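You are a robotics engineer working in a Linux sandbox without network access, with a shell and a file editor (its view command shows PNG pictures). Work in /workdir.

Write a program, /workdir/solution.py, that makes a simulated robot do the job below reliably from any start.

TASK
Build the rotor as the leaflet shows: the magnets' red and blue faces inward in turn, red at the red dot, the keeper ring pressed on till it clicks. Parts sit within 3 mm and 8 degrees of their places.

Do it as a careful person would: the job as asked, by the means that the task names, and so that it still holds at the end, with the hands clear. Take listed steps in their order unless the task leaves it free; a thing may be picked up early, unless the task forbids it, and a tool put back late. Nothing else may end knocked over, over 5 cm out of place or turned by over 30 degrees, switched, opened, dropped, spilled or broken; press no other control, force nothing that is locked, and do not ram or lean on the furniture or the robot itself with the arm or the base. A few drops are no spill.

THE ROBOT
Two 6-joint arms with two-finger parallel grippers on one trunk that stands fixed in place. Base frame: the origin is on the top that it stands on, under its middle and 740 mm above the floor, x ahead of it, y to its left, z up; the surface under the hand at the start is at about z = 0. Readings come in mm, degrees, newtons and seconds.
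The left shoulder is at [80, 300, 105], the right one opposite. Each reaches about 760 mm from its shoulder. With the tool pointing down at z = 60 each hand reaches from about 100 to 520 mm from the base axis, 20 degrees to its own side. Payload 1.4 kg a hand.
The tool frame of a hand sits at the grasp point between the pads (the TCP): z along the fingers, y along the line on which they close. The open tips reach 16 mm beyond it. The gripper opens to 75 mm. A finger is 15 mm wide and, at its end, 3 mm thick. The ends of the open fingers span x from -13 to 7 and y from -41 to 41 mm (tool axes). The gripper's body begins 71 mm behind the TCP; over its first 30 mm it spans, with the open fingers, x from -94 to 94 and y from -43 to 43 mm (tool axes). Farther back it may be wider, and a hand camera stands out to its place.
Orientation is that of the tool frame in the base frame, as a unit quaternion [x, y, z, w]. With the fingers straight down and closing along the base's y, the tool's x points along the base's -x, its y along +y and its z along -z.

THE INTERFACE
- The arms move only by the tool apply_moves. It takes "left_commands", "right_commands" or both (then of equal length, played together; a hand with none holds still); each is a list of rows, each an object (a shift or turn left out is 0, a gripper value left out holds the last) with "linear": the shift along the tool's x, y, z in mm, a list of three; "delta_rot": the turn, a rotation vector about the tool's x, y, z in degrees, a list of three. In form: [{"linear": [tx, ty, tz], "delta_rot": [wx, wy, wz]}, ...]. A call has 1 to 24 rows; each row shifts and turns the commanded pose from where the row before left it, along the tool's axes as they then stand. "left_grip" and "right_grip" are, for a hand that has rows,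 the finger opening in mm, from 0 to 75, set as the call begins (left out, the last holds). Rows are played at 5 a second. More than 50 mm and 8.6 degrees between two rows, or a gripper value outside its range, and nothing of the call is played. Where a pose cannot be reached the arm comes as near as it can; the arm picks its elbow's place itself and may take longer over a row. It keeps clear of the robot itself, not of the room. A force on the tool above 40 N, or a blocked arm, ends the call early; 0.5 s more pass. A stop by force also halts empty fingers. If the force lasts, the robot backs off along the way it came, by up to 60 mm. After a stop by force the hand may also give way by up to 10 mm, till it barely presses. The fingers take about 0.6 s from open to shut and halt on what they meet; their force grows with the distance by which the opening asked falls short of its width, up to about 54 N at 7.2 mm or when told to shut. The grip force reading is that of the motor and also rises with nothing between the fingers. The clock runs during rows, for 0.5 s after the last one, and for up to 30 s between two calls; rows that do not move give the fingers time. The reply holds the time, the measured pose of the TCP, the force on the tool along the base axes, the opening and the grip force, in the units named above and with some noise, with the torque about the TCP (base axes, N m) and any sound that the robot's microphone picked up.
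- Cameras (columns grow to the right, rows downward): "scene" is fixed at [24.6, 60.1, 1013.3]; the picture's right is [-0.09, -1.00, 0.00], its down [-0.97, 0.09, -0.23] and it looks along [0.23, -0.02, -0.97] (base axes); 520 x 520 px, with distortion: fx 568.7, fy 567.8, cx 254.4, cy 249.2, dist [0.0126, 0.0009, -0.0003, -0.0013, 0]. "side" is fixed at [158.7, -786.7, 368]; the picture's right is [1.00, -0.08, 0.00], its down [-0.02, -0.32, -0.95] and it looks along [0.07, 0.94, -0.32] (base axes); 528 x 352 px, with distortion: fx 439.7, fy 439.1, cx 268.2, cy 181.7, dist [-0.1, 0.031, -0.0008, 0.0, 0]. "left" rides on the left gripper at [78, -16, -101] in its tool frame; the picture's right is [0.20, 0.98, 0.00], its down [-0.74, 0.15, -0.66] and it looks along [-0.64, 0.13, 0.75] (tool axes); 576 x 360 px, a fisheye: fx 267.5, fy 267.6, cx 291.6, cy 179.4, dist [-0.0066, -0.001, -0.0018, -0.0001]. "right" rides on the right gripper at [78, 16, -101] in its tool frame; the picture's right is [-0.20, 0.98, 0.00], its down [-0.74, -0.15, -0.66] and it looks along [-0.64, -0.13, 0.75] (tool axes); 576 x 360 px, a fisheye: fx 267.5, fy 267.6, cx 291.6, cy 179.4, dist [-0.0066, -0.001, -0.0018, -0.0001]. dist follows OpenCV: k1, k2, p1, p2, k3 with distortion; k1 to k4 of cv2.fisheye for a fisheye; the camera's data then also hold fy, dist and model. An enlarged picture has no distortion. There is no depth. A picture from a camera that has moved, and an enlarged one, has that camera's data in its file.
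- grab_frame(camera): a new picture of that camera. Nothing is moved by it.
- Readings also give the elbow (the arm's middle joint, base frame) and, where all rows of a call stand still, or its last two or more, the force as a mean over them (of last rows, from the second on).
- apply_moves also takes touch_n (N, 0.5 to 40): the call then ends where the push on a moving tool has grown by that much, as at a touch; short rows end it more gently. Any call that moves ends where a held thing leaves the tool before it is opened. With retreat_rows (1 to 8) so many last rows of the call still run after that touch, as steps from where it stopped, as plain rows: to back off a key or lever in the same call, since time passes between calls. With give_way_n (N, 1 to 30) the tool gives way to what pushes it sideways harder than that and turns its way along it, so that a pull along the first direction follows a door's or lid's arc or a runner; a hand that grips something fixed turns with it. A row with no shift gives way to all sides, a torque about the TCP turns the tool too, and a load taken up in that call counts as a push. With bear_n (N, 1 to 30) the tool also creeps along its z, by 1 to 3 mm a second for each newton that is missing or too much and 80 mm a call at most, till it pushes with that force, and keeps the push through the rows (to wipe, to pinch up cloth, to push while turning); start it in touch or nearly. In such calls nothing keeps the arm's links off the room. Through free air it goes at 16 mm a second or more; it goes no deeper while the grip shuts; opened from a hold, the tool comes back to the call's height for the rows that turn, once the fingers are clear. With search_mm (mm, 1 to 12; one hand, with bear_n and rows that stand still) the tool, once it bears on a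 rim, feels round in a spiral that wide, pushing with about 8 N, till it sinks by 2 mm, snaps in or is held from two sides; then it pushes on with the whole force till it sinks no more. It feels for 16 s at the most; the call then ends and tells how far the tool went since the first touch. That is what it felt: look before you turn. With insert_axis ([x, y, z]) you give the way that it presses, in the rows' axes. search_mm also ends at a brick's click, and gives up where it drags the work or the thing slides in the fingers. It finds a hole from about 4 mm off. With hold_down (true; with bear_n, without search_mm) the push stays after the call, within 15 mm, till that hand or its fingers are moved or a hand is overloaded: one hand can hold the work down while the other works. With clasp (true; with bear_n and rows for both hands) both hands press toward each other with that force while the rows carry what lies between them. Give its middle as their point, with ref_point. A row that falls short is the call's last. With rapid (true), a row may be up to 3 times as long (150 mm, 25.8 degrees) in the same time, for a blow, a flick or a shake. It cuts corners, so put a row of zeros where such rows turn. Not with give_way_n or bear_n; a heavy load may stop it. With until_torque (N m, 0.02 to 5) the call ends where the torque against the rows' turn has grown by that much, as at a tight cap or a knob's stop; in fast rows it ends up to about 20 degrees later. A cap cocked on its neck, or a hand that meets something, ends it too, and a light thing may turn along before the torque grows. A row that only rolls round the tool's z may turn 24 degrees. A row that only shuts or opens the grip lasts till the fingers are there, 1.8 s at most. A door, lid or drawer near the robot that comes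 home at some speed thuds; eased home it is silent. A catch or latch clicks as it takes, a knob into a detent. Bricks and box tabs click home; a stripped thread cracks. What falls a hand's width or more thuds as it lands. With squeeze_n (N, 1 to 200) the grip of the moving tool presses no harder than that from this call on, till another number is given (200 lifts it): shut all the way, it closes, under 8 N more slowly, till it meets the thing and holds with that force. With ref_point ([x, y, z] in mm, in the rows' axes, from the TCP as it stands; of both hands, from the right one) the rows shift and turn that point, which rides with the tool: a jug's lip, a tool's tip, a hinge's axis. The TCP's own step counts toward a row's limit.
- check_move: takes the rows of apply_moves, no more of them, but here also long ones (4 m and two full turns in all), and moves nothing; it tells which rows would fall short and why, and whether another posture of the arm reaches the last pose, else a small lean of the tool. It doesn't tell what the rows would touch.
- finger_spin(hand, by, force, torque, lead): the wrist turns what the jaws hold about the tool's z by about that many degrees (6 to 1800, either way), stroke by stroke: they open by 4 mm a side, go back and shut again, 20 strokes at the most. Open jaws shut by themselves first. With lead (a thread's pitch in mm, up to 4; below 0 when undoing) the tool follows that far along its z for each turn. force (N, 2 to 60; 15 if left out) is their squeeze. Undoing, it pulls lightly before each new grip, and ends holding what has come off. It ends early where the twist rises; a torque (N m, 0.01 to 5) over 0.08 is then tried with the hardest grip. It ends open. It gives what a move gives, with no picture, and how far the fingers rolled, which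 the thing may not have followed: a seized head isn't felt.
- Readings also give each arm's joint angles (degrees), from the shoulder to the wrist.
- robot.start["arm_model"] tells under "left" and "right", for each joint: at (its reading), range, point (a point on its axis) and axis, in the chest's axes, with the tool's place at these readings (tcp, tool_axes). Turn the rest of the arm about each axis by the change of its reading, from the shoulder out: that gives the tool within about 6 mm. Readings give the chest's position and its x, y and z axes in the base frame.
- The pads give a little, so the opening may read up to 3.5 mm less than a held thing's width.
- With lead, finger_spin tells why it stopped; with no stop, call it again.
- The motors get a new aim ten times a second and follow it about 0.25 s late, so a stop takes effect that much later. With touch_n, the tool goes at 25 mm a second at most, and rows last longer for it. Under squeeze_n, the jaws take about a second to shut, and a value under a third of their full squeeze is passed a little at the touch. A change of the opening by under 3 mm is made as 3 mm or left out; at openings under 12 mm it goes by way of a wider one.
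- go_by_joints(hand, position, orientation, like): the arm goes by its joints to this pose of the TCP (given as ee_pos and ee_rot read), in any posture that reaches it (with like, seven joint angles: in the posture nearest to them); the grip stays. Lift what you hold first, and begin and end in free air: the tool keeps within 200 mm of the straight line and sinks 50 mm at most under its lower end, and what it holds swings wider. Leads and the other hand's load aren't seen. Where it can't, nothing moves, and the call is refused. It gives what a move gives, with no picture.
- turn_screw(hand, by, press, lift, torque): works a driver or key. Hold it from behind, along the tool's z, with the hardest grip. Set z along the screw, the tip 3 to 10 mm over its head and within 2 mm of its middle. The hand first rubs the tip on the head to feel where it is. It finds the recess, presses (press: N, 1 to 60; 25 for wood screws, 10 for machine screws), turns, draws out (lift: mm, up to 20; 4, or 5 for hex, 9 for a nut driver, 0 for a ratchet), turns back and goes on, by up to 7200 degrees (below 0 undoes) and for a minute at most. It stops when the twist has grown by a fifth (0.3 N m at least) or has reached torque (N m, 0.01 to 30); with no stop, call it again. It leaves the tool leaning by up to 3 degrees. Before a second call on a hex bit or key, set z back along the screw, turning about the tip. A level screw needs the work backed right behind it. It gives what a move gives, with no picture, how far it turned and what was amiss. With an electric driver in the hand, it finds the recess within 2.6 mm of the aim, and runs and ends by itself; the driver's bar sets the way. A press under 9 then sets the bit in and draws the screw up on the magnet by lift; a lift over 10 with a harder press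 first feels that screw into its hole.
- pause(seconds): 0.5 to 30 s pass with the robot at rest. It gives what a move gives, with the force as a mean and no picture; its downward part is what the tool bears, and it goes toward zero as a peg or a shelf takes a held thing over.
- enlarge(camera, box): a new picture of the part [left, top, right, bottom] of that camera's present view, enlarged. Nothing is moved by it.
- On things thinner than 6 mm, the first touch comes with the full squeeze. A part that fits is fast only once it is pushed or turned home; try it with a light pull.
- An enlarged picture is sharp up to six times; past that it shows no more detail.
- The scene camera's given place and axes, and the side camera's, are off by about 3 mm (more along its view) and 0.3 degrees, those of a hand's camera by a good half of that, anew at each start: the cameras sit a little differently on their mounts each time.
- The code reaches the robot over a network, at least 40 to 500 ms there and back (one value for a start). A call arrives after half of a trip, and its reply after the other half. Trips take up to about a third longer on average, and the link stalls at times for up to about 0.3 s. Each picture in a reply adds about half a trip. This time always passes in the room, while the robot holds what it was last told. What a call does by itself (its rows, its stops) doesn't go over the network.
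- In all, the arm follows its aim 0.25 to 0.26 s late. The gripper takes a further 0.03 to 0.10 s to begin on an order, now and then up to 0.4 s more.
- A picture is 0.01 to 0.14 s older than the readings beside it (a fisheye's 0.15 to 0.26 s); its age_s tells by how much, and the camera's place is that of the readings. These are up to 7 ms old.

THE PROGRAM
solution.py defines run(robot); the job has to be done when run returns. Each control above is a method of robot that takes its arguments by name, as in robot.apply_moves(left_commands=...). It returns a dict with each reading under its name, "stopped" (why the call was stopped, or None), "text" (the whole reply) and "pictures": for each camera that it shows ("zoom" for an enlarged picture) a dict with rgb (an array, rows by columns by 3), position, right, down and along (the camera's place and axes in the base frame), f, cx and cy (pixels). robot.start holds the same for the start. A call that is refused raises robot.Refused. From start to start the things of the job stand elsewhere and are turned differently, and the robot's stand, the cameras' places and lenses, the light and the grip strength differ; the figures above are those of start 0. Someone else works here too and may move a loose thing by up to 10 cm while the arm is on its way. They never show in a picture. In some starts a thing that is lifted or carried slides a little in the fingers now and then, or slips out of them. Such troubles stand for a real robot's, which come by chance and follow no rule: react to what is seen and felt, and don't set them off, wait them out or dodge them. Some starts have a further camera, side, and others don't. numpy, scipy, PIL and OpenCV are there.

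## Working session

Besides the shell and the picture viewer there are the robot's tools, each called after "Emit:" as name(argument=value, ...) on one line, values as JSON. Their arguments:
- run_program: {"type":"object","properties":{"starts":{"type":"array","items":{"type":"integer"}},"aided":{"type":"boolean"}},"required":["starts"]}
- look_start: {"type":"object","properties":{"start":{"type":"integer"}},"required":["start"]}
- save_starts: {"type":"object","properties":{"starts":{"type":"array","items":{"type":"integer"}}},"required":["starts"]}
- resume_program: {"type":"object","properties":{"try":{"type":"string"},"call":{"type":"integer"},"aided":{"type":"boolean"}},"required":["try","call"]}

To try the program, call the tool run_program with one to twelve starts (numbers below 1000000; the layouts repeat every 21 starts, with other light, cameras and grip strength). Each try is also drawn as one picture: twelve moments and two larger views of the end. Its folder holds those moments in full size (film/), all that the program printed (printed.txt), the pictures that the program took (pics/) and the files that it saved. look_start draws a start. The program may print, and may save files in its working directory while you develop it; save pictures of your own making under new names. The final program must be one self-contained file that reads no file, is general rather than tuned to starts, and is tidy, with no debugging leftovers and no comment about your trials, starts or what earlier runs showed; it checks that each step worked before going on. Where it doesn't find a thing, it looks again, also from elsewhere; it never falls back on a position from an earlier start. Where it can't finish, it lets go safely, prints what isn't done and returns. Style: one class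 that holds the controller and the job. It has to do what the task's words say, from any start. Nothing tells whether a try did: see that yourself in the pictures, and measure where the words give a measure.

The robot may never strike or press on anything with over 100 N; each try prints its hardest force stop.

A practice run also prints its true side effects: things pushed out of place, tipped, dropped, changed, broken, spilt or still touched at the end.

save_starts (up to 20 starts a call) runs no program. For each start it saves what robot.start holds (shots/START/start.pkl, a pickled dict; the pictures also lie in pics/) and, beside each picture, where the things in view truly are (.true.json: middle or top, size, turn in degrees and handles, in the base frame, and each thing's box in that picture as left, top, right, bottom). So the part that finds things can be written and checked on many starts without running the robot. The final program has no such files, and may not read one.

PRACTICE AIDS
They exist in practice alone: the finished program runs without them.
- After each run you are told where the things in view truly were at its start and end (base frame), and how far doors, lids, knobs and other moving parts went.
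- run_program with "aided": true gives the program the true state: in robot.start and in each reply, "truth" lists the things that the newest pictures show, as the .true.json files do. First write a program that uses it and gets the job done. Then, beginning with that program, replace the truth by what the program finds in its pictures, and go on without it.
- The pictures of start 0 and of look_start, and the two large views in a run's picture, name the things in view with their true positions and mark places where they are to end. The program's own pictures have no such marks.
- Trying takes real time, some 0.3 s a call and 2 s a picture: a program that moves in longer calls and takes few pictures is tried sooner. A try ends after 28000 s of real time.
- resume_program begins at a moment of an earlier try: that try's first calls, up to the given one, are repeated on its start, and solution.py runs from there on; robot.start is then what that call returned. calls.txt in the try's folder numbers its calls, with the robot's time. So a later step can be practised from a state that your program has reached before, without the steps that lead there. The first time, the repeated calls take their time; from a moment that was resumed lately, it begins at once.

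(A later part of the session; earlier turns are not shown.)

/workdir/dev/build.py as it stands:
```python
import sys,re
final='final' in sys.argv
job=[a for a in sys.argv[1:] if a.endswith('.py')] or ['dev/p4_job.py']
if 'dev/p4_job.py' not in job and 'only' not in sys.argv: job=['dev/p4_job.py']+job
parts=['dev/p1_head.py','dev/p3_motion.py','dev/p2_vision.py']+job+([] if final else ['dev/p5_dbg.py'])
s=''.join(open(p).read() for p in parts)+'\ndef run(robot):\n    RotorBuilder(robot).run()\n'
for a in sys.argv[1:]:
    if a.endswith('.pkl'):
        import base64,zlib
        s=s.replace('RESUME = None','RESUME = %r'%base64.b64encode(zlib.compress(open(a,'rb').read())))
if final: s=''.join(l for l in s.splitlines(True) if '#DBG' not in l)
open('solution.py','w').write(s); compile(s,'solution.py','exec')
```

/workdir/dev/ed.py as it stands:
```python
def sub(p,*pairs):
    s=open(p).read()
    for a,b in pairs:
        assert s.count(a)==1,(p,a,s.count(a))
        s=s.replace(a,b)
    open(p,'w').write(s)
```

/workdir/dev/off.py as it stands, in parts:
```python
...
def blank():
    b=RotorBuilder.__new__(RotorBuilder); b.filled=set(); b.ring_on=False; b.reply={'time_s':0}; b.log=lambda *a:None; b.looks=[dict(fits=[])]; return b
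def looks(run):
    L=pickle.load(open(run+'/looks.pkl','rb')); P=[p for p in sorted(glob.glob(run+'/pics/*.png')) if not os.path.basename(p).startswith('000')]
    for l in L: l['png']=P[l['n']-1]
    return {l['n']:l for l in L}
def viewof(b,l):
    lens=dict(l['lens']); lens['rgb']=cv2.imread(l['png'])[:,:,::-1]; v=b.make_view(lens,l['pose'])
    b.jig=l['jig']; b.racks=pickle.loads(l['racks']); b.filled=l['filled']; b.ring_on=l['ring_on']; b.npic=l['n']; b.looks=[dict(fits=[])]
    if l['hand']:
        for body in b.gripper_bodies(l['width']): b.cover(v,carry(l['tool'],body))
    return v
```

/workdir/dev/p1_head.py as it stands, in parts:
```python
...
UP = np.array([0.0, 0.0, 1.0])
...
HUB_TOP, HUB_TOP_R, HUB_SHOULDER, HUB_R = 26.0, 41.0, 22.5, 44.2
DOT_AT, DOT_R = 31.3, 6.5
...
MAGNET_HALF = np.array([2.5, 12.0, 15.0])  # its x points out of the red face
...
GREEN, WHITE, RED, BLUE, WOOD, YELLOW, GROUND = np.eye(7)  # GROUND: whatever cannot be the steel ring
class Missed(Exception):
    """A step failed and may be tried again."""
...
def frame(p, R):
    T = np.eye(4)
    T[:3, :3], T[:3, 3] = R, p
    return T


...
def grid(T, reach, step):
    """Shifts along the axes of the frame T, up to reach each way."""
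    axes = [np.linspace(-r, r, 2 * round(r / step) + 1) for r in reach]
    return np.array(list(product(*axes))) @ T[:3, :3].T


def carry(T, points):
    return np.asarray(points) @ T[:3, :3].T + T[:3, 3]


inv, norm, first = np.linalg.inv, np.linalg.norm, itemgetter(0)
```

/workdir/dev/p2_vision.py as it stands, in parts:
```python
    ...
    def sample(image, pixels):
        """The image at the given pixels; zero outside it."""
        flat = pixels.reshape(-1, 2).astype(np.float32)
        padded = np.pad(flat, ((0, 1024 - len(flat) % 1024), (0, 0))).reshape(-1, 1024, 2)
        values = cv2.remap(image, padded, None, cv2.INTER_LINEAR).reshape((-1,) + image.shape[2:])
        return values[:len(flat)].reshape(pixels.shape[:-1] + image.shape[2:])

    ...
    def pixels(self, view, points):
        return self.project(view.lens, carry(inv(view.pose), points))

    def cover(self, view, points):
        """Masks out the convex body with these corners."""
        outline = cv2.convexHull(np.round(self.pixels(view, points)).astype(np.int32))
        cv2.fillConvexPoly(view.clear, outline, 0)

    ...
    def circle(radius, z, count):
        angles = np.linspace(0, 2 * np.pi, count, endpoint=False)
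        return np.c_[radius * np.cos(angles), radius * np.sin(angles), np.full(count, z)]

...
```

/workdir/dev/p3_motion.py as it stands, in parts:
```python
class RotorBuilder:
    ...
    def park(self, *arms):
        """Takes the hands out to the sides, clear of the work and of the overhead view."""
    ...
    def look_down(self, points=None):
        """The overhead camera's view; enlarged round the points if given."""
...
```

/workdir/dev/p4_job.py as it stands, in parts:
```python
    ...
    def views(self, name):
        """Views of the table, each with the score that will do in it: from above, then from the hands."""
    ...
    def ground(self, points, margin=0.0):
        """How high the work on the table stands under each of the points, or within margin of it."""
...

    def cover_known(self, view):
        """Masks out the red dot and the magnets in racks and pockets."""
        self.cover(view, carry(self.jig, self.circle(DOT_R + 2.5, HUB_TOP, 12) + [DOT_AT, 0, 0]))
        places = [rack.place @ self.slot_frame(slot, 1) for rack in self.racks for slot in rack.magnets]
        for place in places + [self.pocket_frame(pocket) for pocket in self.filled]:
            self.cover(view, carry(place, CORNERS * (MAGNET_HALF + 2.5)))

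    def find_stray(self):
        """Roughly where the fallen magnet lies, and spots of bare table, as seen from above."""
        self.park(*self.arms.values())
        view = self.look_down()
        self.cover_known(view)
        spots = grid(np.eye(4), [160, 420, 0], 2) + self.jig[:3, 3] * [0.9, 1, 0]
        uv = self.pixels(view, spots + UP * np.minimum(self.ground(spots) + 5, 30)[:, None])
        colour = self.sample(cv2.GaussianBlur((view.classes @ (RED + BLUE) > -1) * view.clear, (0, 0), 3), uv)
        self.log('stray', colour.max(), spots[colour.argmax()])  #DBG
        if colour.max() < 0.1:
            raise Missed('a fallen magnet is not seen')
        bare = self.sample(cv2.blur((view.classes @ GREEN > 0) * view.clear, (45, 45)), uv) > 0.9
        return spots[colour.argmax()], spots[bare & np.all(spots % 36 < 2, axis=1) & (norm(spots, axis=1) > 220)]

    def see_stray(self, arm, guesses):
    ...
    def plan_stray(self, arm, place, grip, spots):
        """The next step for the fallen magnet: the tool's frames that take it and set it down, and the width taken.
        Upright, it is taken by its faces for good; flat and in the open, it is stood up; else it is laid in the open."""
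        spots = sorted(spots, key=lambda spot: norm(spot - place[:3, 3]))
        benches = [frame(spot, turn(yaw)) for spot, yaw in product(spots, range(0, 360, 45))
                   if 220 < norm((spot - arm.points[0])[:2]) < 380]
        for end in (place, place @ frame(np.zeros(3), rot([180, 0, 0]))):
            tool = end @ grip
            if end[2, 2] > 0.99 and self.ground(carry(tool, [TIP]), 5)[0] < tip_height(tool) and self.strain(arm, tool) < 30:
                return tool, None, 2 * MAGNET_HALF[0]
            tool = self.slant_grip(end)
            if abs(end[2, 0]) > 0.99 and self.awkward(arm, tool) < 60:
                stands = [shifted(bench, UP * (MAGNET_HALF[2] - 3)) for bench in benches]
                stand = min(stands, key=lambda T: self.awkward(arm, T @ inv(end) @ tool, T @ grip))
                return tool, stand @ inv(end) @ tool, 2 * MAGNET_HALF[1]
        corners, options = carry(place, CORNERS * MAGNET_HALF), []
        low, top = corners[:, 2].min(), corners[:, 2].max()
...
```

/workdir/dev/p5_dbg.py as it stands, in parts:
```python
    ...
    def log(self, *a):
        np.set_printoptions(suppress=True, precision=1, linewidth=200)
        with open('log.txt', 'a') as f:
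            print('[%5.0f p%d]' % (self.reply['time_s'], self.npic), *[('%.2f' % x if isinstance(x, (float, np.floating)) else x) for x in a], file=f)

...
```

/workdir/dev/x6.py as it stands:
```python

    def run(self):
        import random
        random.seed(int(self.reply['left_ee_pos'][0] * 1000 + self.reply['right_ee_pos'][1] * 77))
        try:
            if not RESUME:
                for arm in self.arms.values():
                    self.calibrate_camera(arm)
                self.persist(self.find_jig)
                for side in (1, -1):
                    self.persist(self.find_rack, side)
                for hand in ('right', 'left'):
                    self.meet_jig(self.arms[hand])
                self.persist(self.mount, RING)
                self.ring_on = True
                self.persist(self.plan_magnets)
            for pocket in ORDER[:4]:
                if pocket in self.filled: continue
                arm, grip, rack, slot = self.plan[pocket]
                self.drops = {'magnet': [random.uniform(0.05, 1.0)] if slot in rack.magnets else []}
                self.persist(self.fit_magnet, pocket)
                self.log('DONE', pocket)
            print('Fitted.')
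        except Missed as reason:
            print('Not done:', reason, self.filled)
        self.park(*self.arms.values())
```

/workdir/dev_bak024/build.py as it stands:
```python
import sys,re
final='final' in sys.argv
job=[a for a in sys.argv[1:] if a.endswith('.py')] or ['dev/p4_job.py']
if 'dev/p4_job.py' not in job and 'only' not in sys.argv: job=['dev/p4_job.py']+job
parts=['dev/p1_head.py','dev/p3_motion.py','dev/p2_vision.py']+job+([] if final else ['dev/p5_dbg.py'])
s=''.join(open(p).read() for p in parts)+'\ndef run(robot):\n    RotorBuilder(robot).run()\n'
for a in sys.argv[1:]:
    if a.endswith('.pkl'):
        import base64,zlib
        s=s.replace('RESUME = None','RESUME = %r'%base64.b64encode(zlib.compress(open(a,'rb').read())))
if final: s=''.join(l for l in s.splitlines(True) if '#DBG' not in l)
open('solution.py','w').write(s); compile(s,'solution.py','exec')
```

View /workdir/dev/m.png

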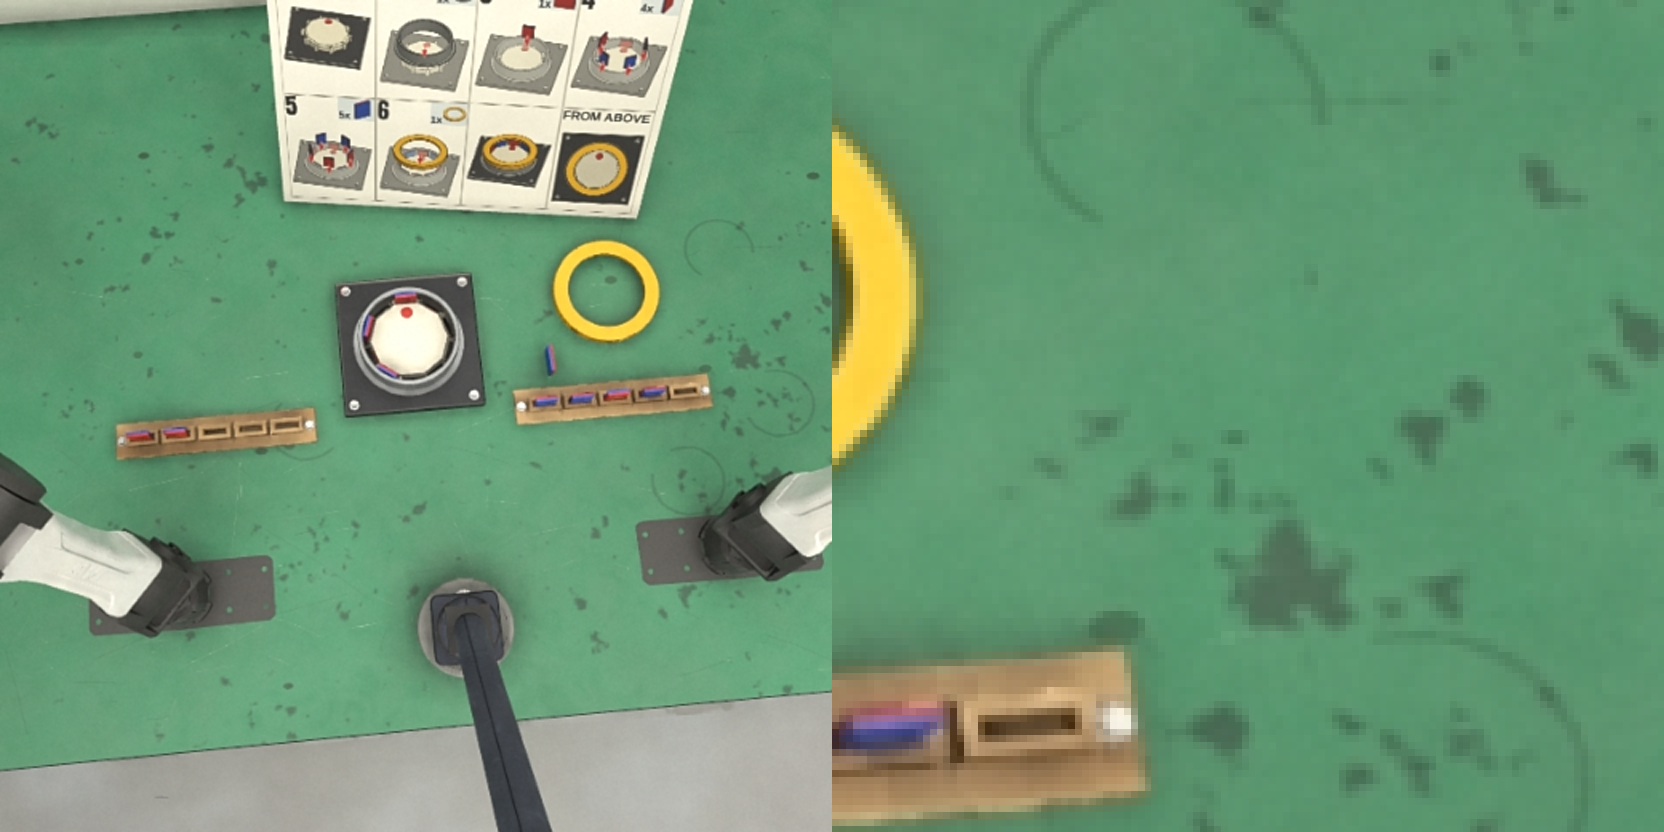

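```bash
cd /workdir && python3 - <<'E'
import cv2,glob
im=cv2.imread('runs/025_start0/pics/419_scene.png')
big=cv2.resize(im,None,fx=1.6,fy=1.6,interpolation=cv2.INTER_CUBIC)
crop=cv2.resize(im[140:260,400:520],(832,832),interpolation=cv2.INTER_NEAREST)
import numpy as np
cv2.imwrite('dev/m.png',np.hstack([big,crop]))
E
```

```text
(no output)
```

View /workdir/dev/m.png

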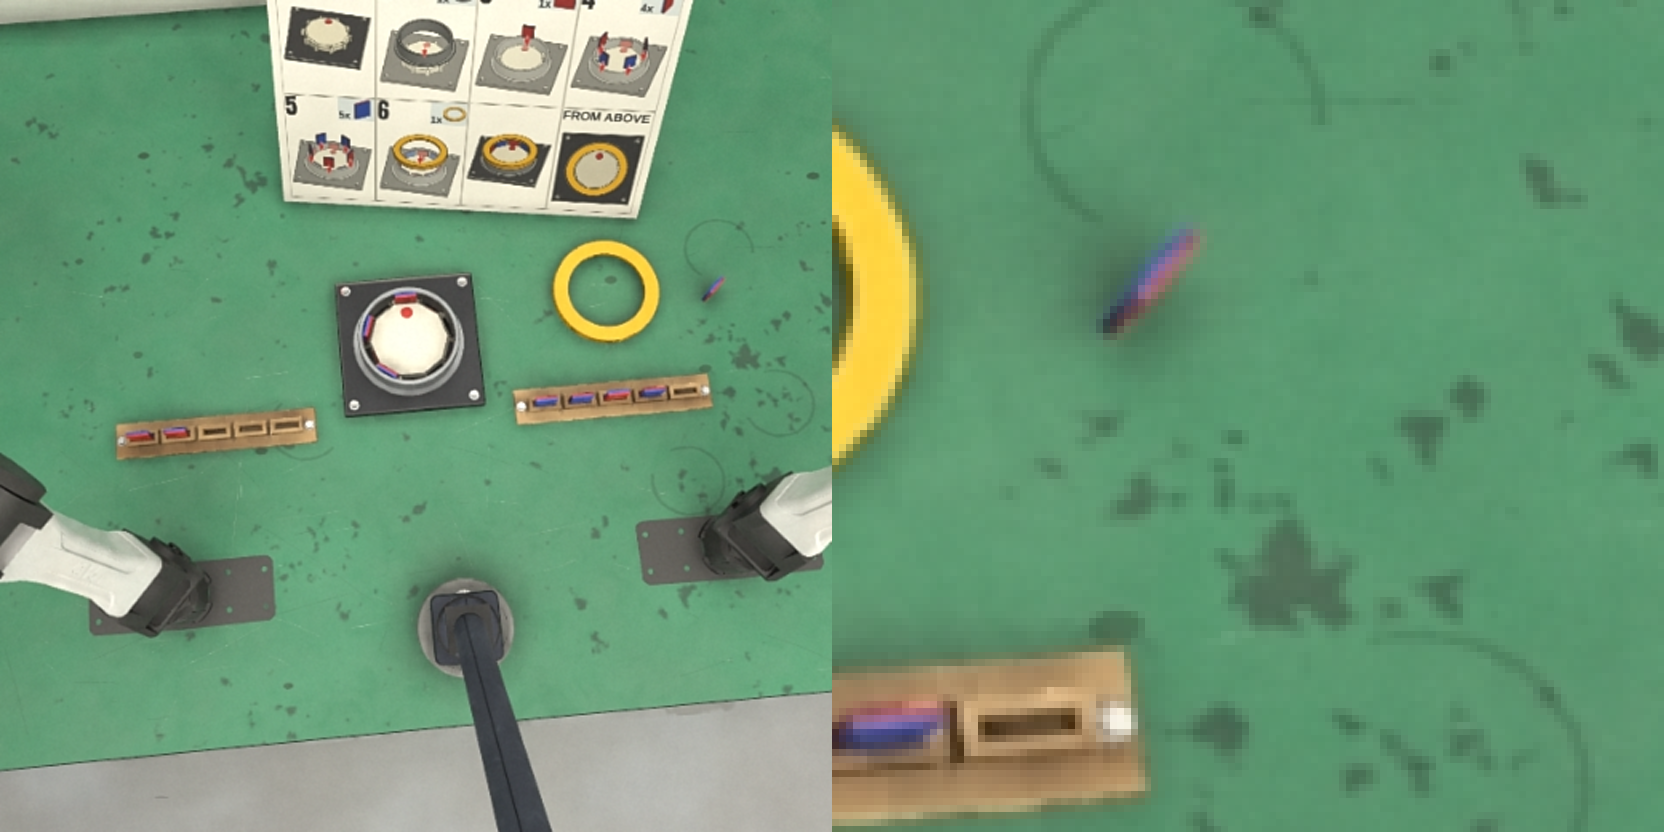

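```bash
cd /workdir && cat dev/off.py | head -60; python3 - <<'E'
import cv2,glob,numpy as np
for f in ['runs/025_start0/pics/419_scene.png','runs/025_start0/pics/379_scene.png']:
    rgb=cv2.imread(f)[:,:,::-1].astype(np.float32)
    r,g,b=np.moveaxis(cv2.GaussianBlur(rgb,(0,0),0.7),-1,0)
    light=(r+g+b)/3+10
    m=(r+b-2*g)/light
    np.set_printoptions(precision=2,suppress=True,linewidth=220)
    if '419' in f: print(m[171:190,437:455])
    cv2.imwrite('dev/m%s.png'%('' if '419' in f else '2'),cv2.resize(np.clip(m*400+60,0,255).astype(np.uint8),None,fx=1.6,fy=1.6))
E
```

```text
import pickle,json,time,sys,glob,os,types
sys.path.insert(0,'/workdir/dev')
from mont import mont
src=''.join(open('/workdir/dev/'+p).read() for p in ('p1_head.py','p3_motion.py','p2_vision.py','p4_job.py','p5_dbg.py'))
exec(src)
np.set_printoptions(suppress=True,precision=2,linewidth=190)
def blank():
    b=RotorBuilder.__new__(RotorBuilder); b.filled=set(); b.ring_on=False; b.reply={'time_s':0}; b.log=lambda *a:None; b.looks=[dict(fits=[])]; return b
def looks(run):
    L=pickle.load(open(run+'/looks.pkl','rb')); P=[p for p in sorted(glob.glob(run+'/pics/*.png')) if not os.path.basename(p).startswith('000')]
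    for l in L: l['png']=P[l['n']-1]
    return {l['n']:l for l in L}
def viewof(b,l):
    lens=dict(l['lens']); lens['rgb']=cv2.imread(l['png'])[:,:,::-1]; v=b.make_view(lens,l['pose'])
    b.jig=l['jig']; b.racks=pickle.loads(l['racks']); b.filled=l['filled']; b.ring_on=l['ring_on']; b.npic=l['n']; b.looks=[dict(fits=[])]
    if l['hand']:
        for body in b.gripper_bodies(l['width']): b.cover(v,carry(l['tool'],body))
    return v
[[-0.75 -0.75 -0.74 -0.73 -0.73 -0.72 -0.72 -0.72 -0.73 -0.73 -0.72 -0.7  -0.65 -0.58 -0.57 -0.61 -0.67 -0.71]
 [-0.73 -0.73 -0.72 -0.71 -0.71 -0.71 -0.71 -0.72 -0.72 -0.72 -0.7  -0.62 -0.5  -0.37 -0.34 -0.42 -0.57 -0.68]
 [-0.72 -0.71 -0.7  -0.7  -0.7  -0.7  -0.7  -0.7  -0.7  -0.69 -0.62 -0.46 -0.24 -0.07 -0.04 -0.2  -0.45 -0.63]
 [-0.71 -0.7  -0.69 -0.69 -0.69 -0.68 -0.68 -0.68 -0.67 -0.6  -0.45 -0.21  0.06  0.23  0.19 -0.07 -0.39 -0.62]
 [-0.7  -0.69 -0.68 -0.67 -0.67 -0.66 -0.66 -0.64 -0.57 -0.42 -0.19  0.09  0.32  0.39  0.22 -0.11 -0.43 -0.64]
 [-0.69 -0.67 -0.66 -0.65 -0.65 -0.63 -0.61 -0.55 -0.4  -0.16  0.11  0.34  0.43  0.34  0.07 -0.27 -0.53 -0.68]
 [-0.67 -0.65 -0.64 -0.63 -0.63 -0.6  -0.55 -0.41 -0.17  0.11  0.36  0.46  0.39  0.16 -0.16 -0.45 -0.62 -0.71]
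 [-0.66 -0.65 -0.63 -0.62 -0.61 -0.56 -0.44 -0.21  0.09  0.35  0.5   0.45  0.24 -0.09 -0.39 -0.59 -0.69 -0.72]
 [-0.65 -0.65 -0.64 -0.62 -0.58 -0.47 -0.26  0.03  0.32  0.5   0.51  0.33  0.01 -0.33 -0.56 -0.67 -0.71 -0.73]
 [-0.64 -0.64 -0.63 -0.6  -0.52 -0.33 -0.04  0.26  0.46  0.53  0.4   0.1  -0.24 -0.51 -0.65 -0.71 -0.73 -0.73]
 [-0.63 -0.63 -0.61 -0.54 -0.39 -0.14  0.17  0.39  0.48  0.41  0.17 -0.18 -0.46 -0.62 -0.7  -0.72 -0.73 -0.72]
 [-0.63 -0.61 -0.55 -0.44 -0.23  0.06  0.34  0.44  0.38  0.19 -0.13 -0.44 -0.61 -0.68 -0.71 -0.73 -0.73 -0.72]
 [-0.64 -0.58 -0.47 -0.3  -0.05  0.24  0.4   0.36  0.17 -0.1  -0.39 -0.6  -0.68 -0.69 -0.7  -0.72 -0.72 -0.72]
 [-0.63 -0.54 -0.38 -0.13  0.15  0.32  0.3   0.11 -0.15 -0.39 -0.57 -0.67 -0.7  -0.7  -0.7  -0.7  -0.72 -0.73]
 [-0.6  -0.48 -0.27  0.02  0.24  0.22  0.05 -0.2  -0.42 -0.58 -0.66 -0.69 -0.71 -0.71 -0.7  -0.7  -0.72 -0.73]
 [-0.59 -0.46 -0.24  0.03  0.09 -0.04 -0.24 -0.44 -0.59 -0.67 -0.7  -0.71 -0.72 -0.72 -0.71 -0.72 -0.73 -0.74]
 [-0.6  -0.5  -0.33 -0.17 -0.19 -0.33 -0.48 -0.61 -0.68 -0.71 -0.73 -0.74 -0.73 -0.73 -0.73 -0.74 -0.75 -0.76]
 [-0.64 -0.56 -0.48 -0.42 -0.45 -0.55 -0.65 -0.7  -0.72 -0.74 -0.75 -0.75 -0.75 -0.75 -0.74 -0.75 -0.76 -0.77]
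 [-0.69 -0.66 -0.61 -0.59 -0.62 -0.68 -0.72 -0.73 -0.73 -0.74 -0.75 -0.76 -0.77 -0.76 -0.75 -0.75 -0.77 -0.77]]
```

View /workdir/dev/m.png

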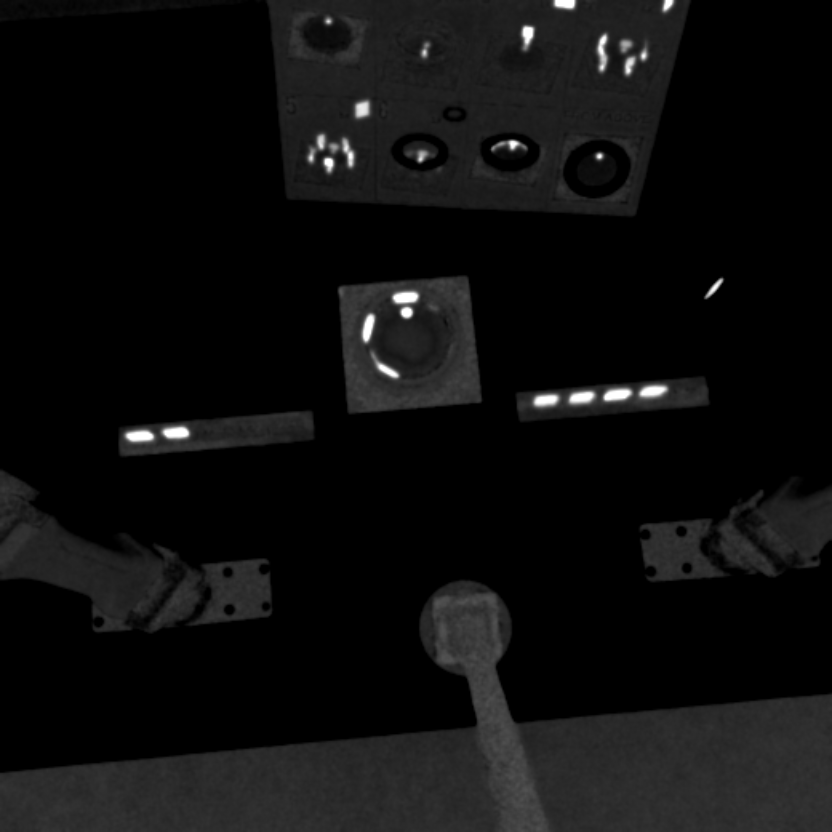

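```bash
cd /workdir && cat > dev/t_mag.py <<'E'
exec(open('/workdir/dev/off.py').read())
b=blank()
def score(b,v,thr):
    b.cover_known(v)
    r,g,bl=np.moveaxis(cv2.GaussianBlur(v.rgb,(0,0),0.7),-1,0)
    m=(r+bl-2*g)/((r+g+bl)/3+30)
    spots=grid(np.eye(4),[160,420,0],2)+b.jig[:3,3]*[0.9,1,0]
    uv=b.pixels(v,spots+UP*np.minimum(b.ground(spots)+5,30)[:,None])
    out=[]
    for t in thr:
        c=b.sample(cv2.GaussianBlur((m>t)*v.clear,(0,0),3),uv); out.append(c.max())
    return np.array(out),spots[c.argmax()]
for run in sorted(glob.glob('runs/02[345]_start*')):
    try: L=looks(run)
    except Exception as e: print(run,e); continue
    ls=[l for l in L.values() if l['hand'] is None and 'scene' in l['png'] and l['jig'] is not None and len(pickle.loads(l['racks']))==2]
    res=[]
    for l in (ls if '025' in run else ls[:1]+ls[-1:]):
        v=viewof(b,l); b.keeper=frame([0,0,0],np.eye(3))
        s,p=score(b,v,(0.1,0.15,0.2))
        res.append('%s f%d %s %s'%(l['n'],len(l['filled']),s,p[:2].round()))
    print(run[5:],*res,sep='\n   ' if '025' in run else ' | ')
E
python3 dev/t_mag.py
```

```text
023_start28 | 9 f0 [0.11 0.   0.  ] [ 126. -394.] | 131 f10 [0.02 0.02 0.  ] [ 126. -394.]
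023_start29 | 9 f0 [0.32 0.13 0.  ] [ 126. -440.] | 139 f10 [0. 0. 0.] [ 126. -440.]
023_start30 | 9 f0 [0.18 0.   0.  ] [ 129. -395.] | 119 f10 [0.02 0.   0.  ] [ 129. -395.]
023_start31 | 9 f0 [0.18 0.02 0.  ] [ 125. -391.] | 120 f10 [0.02 0.   0.  ] [ 125. -391.]
023_start32 | 9 f0 [0.18 0.1  0.  ] [ 131. -391.] | 129 f10 [0.08 0.03 0.  ] [ 131. -391.]
023_start33 | 9 f0 [0.17 0.   0.  ] [ 131. -286.] | 130 f10 [0.03 0.02 0.  ] [ 131. -286.]
023_start34 | 9 f0 [0.08 0.   0.  ] [ 121. -391.] | 127 f10 [0.06 0.02 0.02] [325. -11.]
023_start35 | 9 f0 [0.17 0.02 0.  ] [ 129. -390.] | 127 f10 [0.04 0.02 0.  ] [ 129. -390.]
023_start36 | 9 f0 [0.08 0.   0.  ] [ 130. -393.] | 116 f10 [0.07 0.   0.  ] [ 130. -393.]
023_start37 | 9 f0 [0.1 0.  0. ] [ 133. -390.] | 138 f10 [0.07 0.03 0.  ] [ 133. -390.]
023_start38 | 9 f0 [0.06 0.   0.  ] [ 126. -387.] | 135 f10 [0. 0. 0.] [ 126. -387.]
023_start39 | 9 f0 [0.21 0.05 0.  ] [ 130. -388.] | 144 f10 [0.08 0.03 0.  ] [ 130. -388.]
024_start40 | 9 f0 [0.1 0.  0. ] [ 127. -386.] | 136 f10 [0.04 0.   0.  ] [ 127. -386.]
024_start42 | 9 f0 [0.2  0.07 0.  ] [ 126. -384.] | 121 f10 [0.06 0.02 0.  ] [ 126. -384.]
024_start43 | 9 f0 [0.07 0.   0.  ] [ 124. -340.] | 125 f10 [0.05 0.03 0.  ] [ 124. -340.]
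024_start44 | 9 f0 [0.19 0.02 0.  ] [ 126. -387.] | 123 f10 [0. 0. 0.] [ 126. -387.]
024_start45 | 9 f0 [0.03 0.   0.  ] [ 126. -336.] | 120 f10 [0.03 0.   0.  ] [ 126. -336.]
024_start46 | 9 f0 [0.27 0.14 0.  ] [ 136. -443.] | 134 f10 [0.02 0.   0.  ] [ 136. -443.]
024_start47 | 9 f0 [0.29 0.11 0.  ] [ 130. -392.] | 139 f10 [0.05 0.   0.  ] [ 130. -392.]
024_start48 | 9 f0 [0.27 0.14 0.06] [224. 338.] | 127 f10 [0.04 0.   0.  ] [ 122. -350.]
024_start54 | 9 f0 [0.07 0.   0.  ] [ 124. -291.] | 129 f10 [0.04 0.   0.  ] [ 124. -291.]
024_start75 | 9 f0 [0.03 0.   0.  ] [ 128. -292.] | 115 f10 [0.02 0.   0.  ] [ 128. -292.]
025_start0
   9 f0 [0.18 0.02 0.  ] [ 132. -389.]
   26 f0 [0.97 0.97 0.97] [272. 147.]
   27 f0 [0.97 0.97 0.97] [274. 147.]
   31 f0 [0.96 0.96 0.96] [362. 143.]
   35 f0 [0.73 0.71 0.69] [338. 181.]
   52 f1 [0.64 0.62 0.61] [296. 139.]
   53 f1 [0.64 0.62 0.6 ] [296. 139.]
   57 f1 [0.97 0.97 0.96] [386. 263.]
   61 f1 [0.79 0.77 0.75] [446. 255.]
   82 f2 [0.98 0.97 0.97] [258. 139.]
   83 f2 [0.98 0.97 0.97] [258. 139.]
   87 f2 [0.97 0.97 0.96] [362. 193.]
   91 f2 [0.74 0.7  0.65] [338. 215.]
   108 f3 [0.47 0.43 0.4 ] [ 290. -129.]
   109 f3 [0.47 0.43 0.39] [ 292. -129.]
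   113 f3 [0.97 0.97 0.96] [ 300. -285.]
   117 f3 [0.38 0.34 0.32] [ 362. -331.]
   122 f3 [0.39 0.36 0.32] [ 362. -331.]
   123 f3 [0.41 0.36 0.32] [ 362. -331.]
   128 f3 [0.39 0.34 0.32] [ 362. -331.]
   129 f3 [0.39 0.36 0.32] [ 362. -331.]
   134 f3 [0.38 0.36 0.32] [ 362. -331.]
   135 f3 [0.39 0.34 0.32] [ 362. -331.]
   140 f3 [0.39 0.35 0.33] [ 362. -331.]
025_start4
   9 f0 [0.26 0.08 0.  ] [ 127. -439.]
   24 f0 [0.96 0.96 0.95] [ 381. -135.]
   25 f0 [0.96 0.96 0.95] [ 381. -135.]
   30 f0 [0.95 0.94 0.93] [ 393. -309.]
   34 f0 [0.7  0.66 0.65] [ 443. -349.]
   53 f1 [0.66 0.66 0.62] [289.  89.]
   54 f1 [0.66 0.64 0.61] [287.  91.]
   73 f2 [0.99 0.99 0.98] [253.  49.]
   74 f2 [0.99 0.99 0.98] [253.  49.]
   79 f2 [0.95 0.95 0.94] [335. 177.]
   83 f2 [0.56 0.47 0.43] [339. 219.]
   102 f3 [0.95 0.94 0.93] [257.  95.]
   103 f3 [0.95 0.94 0.93] [257.  95.]
   107 f3 [0.92 0.91 0.89] [339. 107.]
   113 f3 [0.58 0.55 0.51] [341. 105.]
```

```bash
cd /workdir && cp -r dev dev_bak025 && python3 - <<'E'
exec(open('dev/ed.py').read())
sub('dev/p4_job.py',
('''    def cover_known(self, view):
        """Masks out the red dot and the magnets in racks and pockets."""
        self.cover(view, carry(self.jig, self.circle(DOT_R + 2.5, HUB_TOP, 12) + [DOT_AT, 0, 0]))
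''','''    def cover_known(self, view, margin=2.5):
        """Masks out the red dot and the magnets in racks and pockets."""
        self.cover(view, carry(self.jig, self.circle(DOT_R + margin, HUB_TOP, 12) + [DOT_AT, 0, 0]))
'''),
('CORNERS * (MAGNET_HALF + 2.5)','CORNERS * (MAGNET_HALF + margin)'),
('''        """Roughly where the fallen magnet lies, and spots of bare table, as seen from above."""
        self.park(*self.arms.values())
        view = self.look_down()
        self.cover_known(view)
        spots = grid(np.eye(4), [160, 420, 0], 2) + self.jig[:3, 3] * [0.9, 1, 0]
        uv = self.pixels(view, spots + UP * np.minimum(self.ground(spots) + 5, 30)[:, None])
        colour = self.sample(cv2.GaussianBlur((view.classes @ (RED + BLUE) > -1) * view.clear, (0, 0), 3), uv)
        self.log('stray', colour.max(), spots[colour.argmax()])  #DBG
        if colour.max() < 0.1:
            raise Missed('a fallen magnet is not seen')
        bare = self.sample(cv2.blur((view.classes @ GREEN > 0) * view.clear, (45, 45)), uv) > 0.9
        return spots[colour.argmax()], spots[bare & np.all(spots % 36 < 2, axis=1) & (norm(spots, axis=1) > 220)]
''','''        """Roughly where the fallen magnet lies, and spots of bare table to work on."""
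        spots = grid(np.eye(4), [160, 420, 0], 2) + self.jig[:3, 3] * [0.9, 1, 0]
        heights = np.minimum(self.ground(spots) + 5, 30)[:, None]
        bare = np.all(spots % 36 < 2, axis=1) & (norm(spots, axis=1) > 220)
        for count, (view, _) in enumerate(self.views('magnet')):
            self.cover_known(view, 10 if count else 2.5)
            uv = self.pixels(view, spots + UP * heights)
            if not count:
                bare &= self.sample(cv2.blur((view.classes @ GREEN > 0) * view.clear, (45, 45)), uv) > 0.9
            # Red, blue and the purple of a magnet seen edge-on all lack green.
            rgb = cv2.GaussianBlur(view.rgb, (0, 0), 0.7)
            paint = rgb @ [1, -2, 1] > 0.21 * (rgb.mean(2) + 30)
            share = self.sample(cv2.GaussianBlur(paint * view.clear, (0, 0), 3), uv)
            self.log('stray', share.max(), spots[share.argmax()])  #DBG
            if share.max() > (0.6 if count else 0.13):
                return spots[share.argmax()], spots[bare]
        raise Missed('a fallen magnet is not seen')
'''),
('''                   if 220 < norm((spot - arm.points[0])[:2]) < 380]
''','''                   if 220 < norm((spot - arm.points[0])[:2]) < 380]
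        if not benches:
            raise Missed('there is no bare table to stand a fallen magnet on')
'''))
E
sed -i 's/random.uniform(0.05, 1.0)/random.uniform(0.75, 1.0)/' dev/x6.py && python3 dev/build.py dev/x6.py && cat dev/sum.py | head -40
```

```text
import re,sys,glob,numpy as np
for f in sorted(glob.glob(f'runs/{sys.argv[1]}_start*/log.txt'),key=lambda f:int(re.search(r'start(\d+)',f)[1])):
    T=open(f).read(); out=[]
    for l in T.split('\n'):
        l=re.sub(' +',' ',l)
        m=re.match(r'\[ *(\d+) p(\d+)\] held ([\d.]+) moved \[(.*)\] \[(.*)\]',l)
        if m:
            t=np.array(m[4].split(),float); r=np.array(m[5].split(),float)
            if abs(t).max()>2.5 or abs(r).max()>5 or float(m[3])<0.6: out.append(l)
        elif re.search('MISSED|NOT SEATED|BLOCKED|STRAY',l): out.append(l[:120])
        elif ' mv ' in l and not l.rstrip().endswith(']') and 'heard: snap' not in l: out.append(re.sub(r'tilt.*?F \[.*?\]','',l)[:170])
    low=np.array([[*map(float,a.split()),float(z)] for a,z in re.findall(r'\] low \[(.*?)\] ([\d.]+)',T)]).reshape(-1,4)
    pk=np.array(re.findall(r'\] pocket \d ([\d.]+) ([\d.]+)',T),float).reshape(-1,2)
    print(f.split('/')[1],'lows',len(low),'maxproud',low[:,2].max(initial=0),'max t',abs(low[:,1]).max(initial=0),'pockets',len(pk),pk.min(0,initial=1),'snap' if 'snap' in T else 'NO SNAP',*out[:int(sys.argv[2]) if len(sys.argv)>2 else 8],sep=' | ')
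```

Emit:
run_program(starts=[0,7,12,16], aided=true)

```text
start 0: the program ran to its end; ended at 699 s after 355 calls; force stops 0; side effects: none; picture: runs/026_start0/film.png
truly, at the start (base frame, mm): steel rotor ring middle [379.0, 299.0, 15.0], turned 144.0 degrees; rotor magnet middle [235.0, 335.0, 20.0], turned -90.0 degrees; rotor magnet middle [235.0, 295.0, 20.0], turned -90.0 degrees; rotor magnet middle [235.0, 255.0, 20.0], turned 90.0 degrees; rotor magnet middle [235.0, 215.0, 20.0], turned -90.0 degrees; rotor magnet middle [235.0, 175.0, 20.0], turned 90.0 degrees; rotor magnet middle [235.0, -115.0, 20.0], turned 90.0 degrees; rotor magnet middle [235.0, -155.0, 20.0], turned 90.0 degrees; rotor magnet middle [235.0, -195.0, 20.0], turned -90.0 degrees; rotor magnet middle [235.0, -235.0, 20.0], turned 90.0 degrees; rotor magnet middle [235.0, -275.0, 20.0], turned -90.0 degrees; keeper ring middle [363.0, -204.0, 6.0], turned 174.0 degrees; leaflet middle [576.0, -59.0, 133.0], turned -98.0 degrees
truly, at the end (base frame, mm): steel rotor ring middle [320.0, 30.0, 25.0], turned 101.0 degrees; rotor magnet middle [235.0, 335.0, 20.0], turned -90.0 degrees; rotor magnet middle [235.0, 295.0, 20.0], turned -90.0 degrees; rotor magnet middle [267.0, 82.0, 15.0], turned 48.0 degrees; rotor magnet middle [335.0, 75.0, 25.0], turned -18.0 degrees; rotor magnet middle [367.0, 30.0, 25.0], turned 90.0 degrees; rotor magnet middle [235.0, -115.0, 20.0], turned 90.0 degrees; rotor magnet middle [235.0, -155.0, 20.0], turned 90.0 degrees; rotor magnet middle [235.0, -195.0, 20.0], turned -90.0 degrees; rotor magnet middle [235.0, -235.0, 20.0], turned 90.0 degrees; rotor magnet middle [235.0, -275.0, 20.0], turned -90.0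 degrees; keeper ring middle [363.0, -204.0, 6.0], turned 174.0 degrees; long axle middle [235.0, -965.0, 101.0], turned -90.0 degrees
Not done: the fingers did not close on the part {0, 2}

start 7: the program ran to its end; ended at 1493 s after 822 calls; force stops 0; side effects: none; picture: runs/026_start7/film.png
truly, at the start (base frame, mm): steel rotor ring middle [405.0, 254.0, 15.0], turned -159.0 degrees; rotor magnet middle [235.0, 335.0, 20.0], turned -90.0 degrees; rotor magnet middle [235.0, 295.0, 20.0], turned -90.0 degrees; rotor magnet middle [235.0, 255.0, 20.0], turned 90.0 degrees; rotor magnet middle [235.0, 215.0, 20.0], turned -90.0 degrees; rotor magnet middle [235.0, 175.0, 20.0], turned 90.0 degrees; rotor magnet middle [235.0, -115.0, 20.0], turned 90.0 degrees; rotor magnet middle [235.0, -155.0, 20.0], turned 90.0 degrees; rotor magnet middle [235.0, -195.0, 20.0], turned -90.0 degrees; rotor magnet middle [235.0, -235.0, 20.0], turned 90.0 degrees; rotor magnet middle [235.0, -275.0, 20.0], turned -90.0 degrees; keeper ring middle [393.0, -185.0, 6.0], turned 82.0 degrees; leaflet middle [637.0, 61.0, 133.0], turned -79.0 degrees
truly, at the end (base frame, mm): 
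Fitted.

start 12: the program ran to its end; ended at 1298 s after 658 calls; force stops 0; side effects: none; picture: runs/026_start12/film.png
truly, at the start (base frame, mm): steel rotor ring middle [357.0, 422.0, 15.0], turned 172.0 degrees; rotor magnet middle [235.0, 435.0, 20.0], turned -90.0 degrees; rotor magnet middle [235.0, 395.0, 20.0], turned -90.0 degrees; rotor magnet middle [235.0, 355.0, 20.0], turned 90.0 degrees; rotor magnet middle [235.0, 315.0, 20.0], turned -90.0 degrees; rotor magnet middle [235.0, 275.0, 20.0], turned 90.0 degrees; rotor magnet middle [235.0, -15.0, 20.0], turned 90.0 degrees; rotor magnet middle [235.0, -55.0, 20.0], turned 90.0 degrees; rotor magnet middle [235.0, -95.0, 20.0], turned -90.0 degrees; rotor magnet middle [235.0, -135.0, 20.0], turned 90.0 degrees; rotor magnet middle [235.0, -175.0, 20.0], turned -90.0 degrees; keeper ring middle [356.0, -85.0, 6.0], turned -46.0 degrees; leaflet middle [618.0, 14.0, 133.0], turned -90.0 degrees
truly, at the end (base frame, mm): steel rotor ring middle [320.0, 130.0, 25.0], turned 120.0 degrees; rotor magnet middle [235.0, 435.0, 20.0], turned -90.0 degrees; rotor magnet middle [235.0, 395.0, 20.0], turned -90.0 degrees; rotor magnet middle [282.0, 158.0, 25.0], turned -126.0 degrees; rotor magnet middle [335.0, 175.0, 25.0], turned -18.0 degrees; rotor magnet middle [367.0, 130.0, 25.0], turned -90.0 degrees; rotor magnet middle [235.0, -15.0, 20.0], turned 90.0 degrees; rotor magnet middle [235.0, -55.0, 20.0], turned 90.0 degrees; rotor magnet middle [235.0, -95.0, 20.0], turned -90.0 degrees; rotor magnet middle [235.0, -135.0, 20.0], turned 90.0 degrees; rotor magnet middle [282.0, 102.0, 25.0], turned 127.0 degrees; keeper ring middle [356.0, -85.0, 6.0], turned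 -46.0 degrees; long axle middle [235.0, -865.0, 101.0], turned -90.0 degrees; planet carrier middle [-5.0, -830.0, 19.0], turned -90.0 degrees; rotor bell middle [235.0, -950.0, 34.0], turned -90.0 degrees
Fitted.

start 16: the program ran to its end; ended at 797 s after 462 calls; force stops 0; side effects: none; picture: runs/026_start16/film.png
truly, at the start (base frame, mm): steel rotor ring middle [379.0, 251.0, 15.0], turned -97.0 degrees; rotor magnet middle [235.0, 335.0, 20.0], turned -90.0 degrees; rotor magnet middle [235.0, 295.0, 20.0], turned -90.0 degrees; rotor magnet middle [235.0, 255.0, 20.0], turned 90.0 degrees; rotor magnet middle [235.0, 215.0, 20.0], turned -90.0 degrees; rotor magnet middle [235.0, 175.0, 20.0], turned 90.0 degrees; rotor magnet middle [235.0, -115.0, 20.0], turned 90.0 degrees; rotor magnet middle [235.0, -155.0, 20.0], turned 90.0 degrees; rotor magnet middle [235.0, -195.0, 20.0], turned -90.0 degrees; rotor magnet middle [235.0, -235.0, 20.0], turned 90.0 degrees; rotor magnet middle [235.0, -275.0, 20.0], turned -90.0 degrees; keeper ring middle [350.0, -258.0, 6.0], turned 123.0 degrees; leaflet middle [618.0, -4.0, 133.0], turned -102.0 degrees
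truly, at the end (base frame, mm): steel rotor ring middle [320.0, 30.0, 25.0], turned -146.0 degrees; rotor magnet middle [235.0, 335.0, 20.0], turned -90.0 degrees; rotor magnet middle [235.0, 295.0, 20.0], turned -90.0 degrees; rotor magnet middle [334.0, 75.0, 25.0], turned 162.0 degrees; rotor magnet middle [367.0, 30.0, 25.0], turned -90.0 degrees; rotor magnet middle [282.0, 58.0, 25.0], turned 53.0 degrees; rotor magnet middle [235.0, -115.0, 20.0], turned 90.0 degrees; rotor magnet middle [235.0, -155.0, 20.0], turned 90.0 degrees; rotor magnet middle [235.0, -195.0, 20.0], turned -90.0 degrees; rotor magnet middle [282.0, 2.0, 25.0], turned 126.0 degrees; rotor magnet middle [235.0, -275.0, 20.0], turned -90.0 degrees; keeper ring middle [350.0, -258.0, 6.0], turned 123.0 degrees
Fitted.
```

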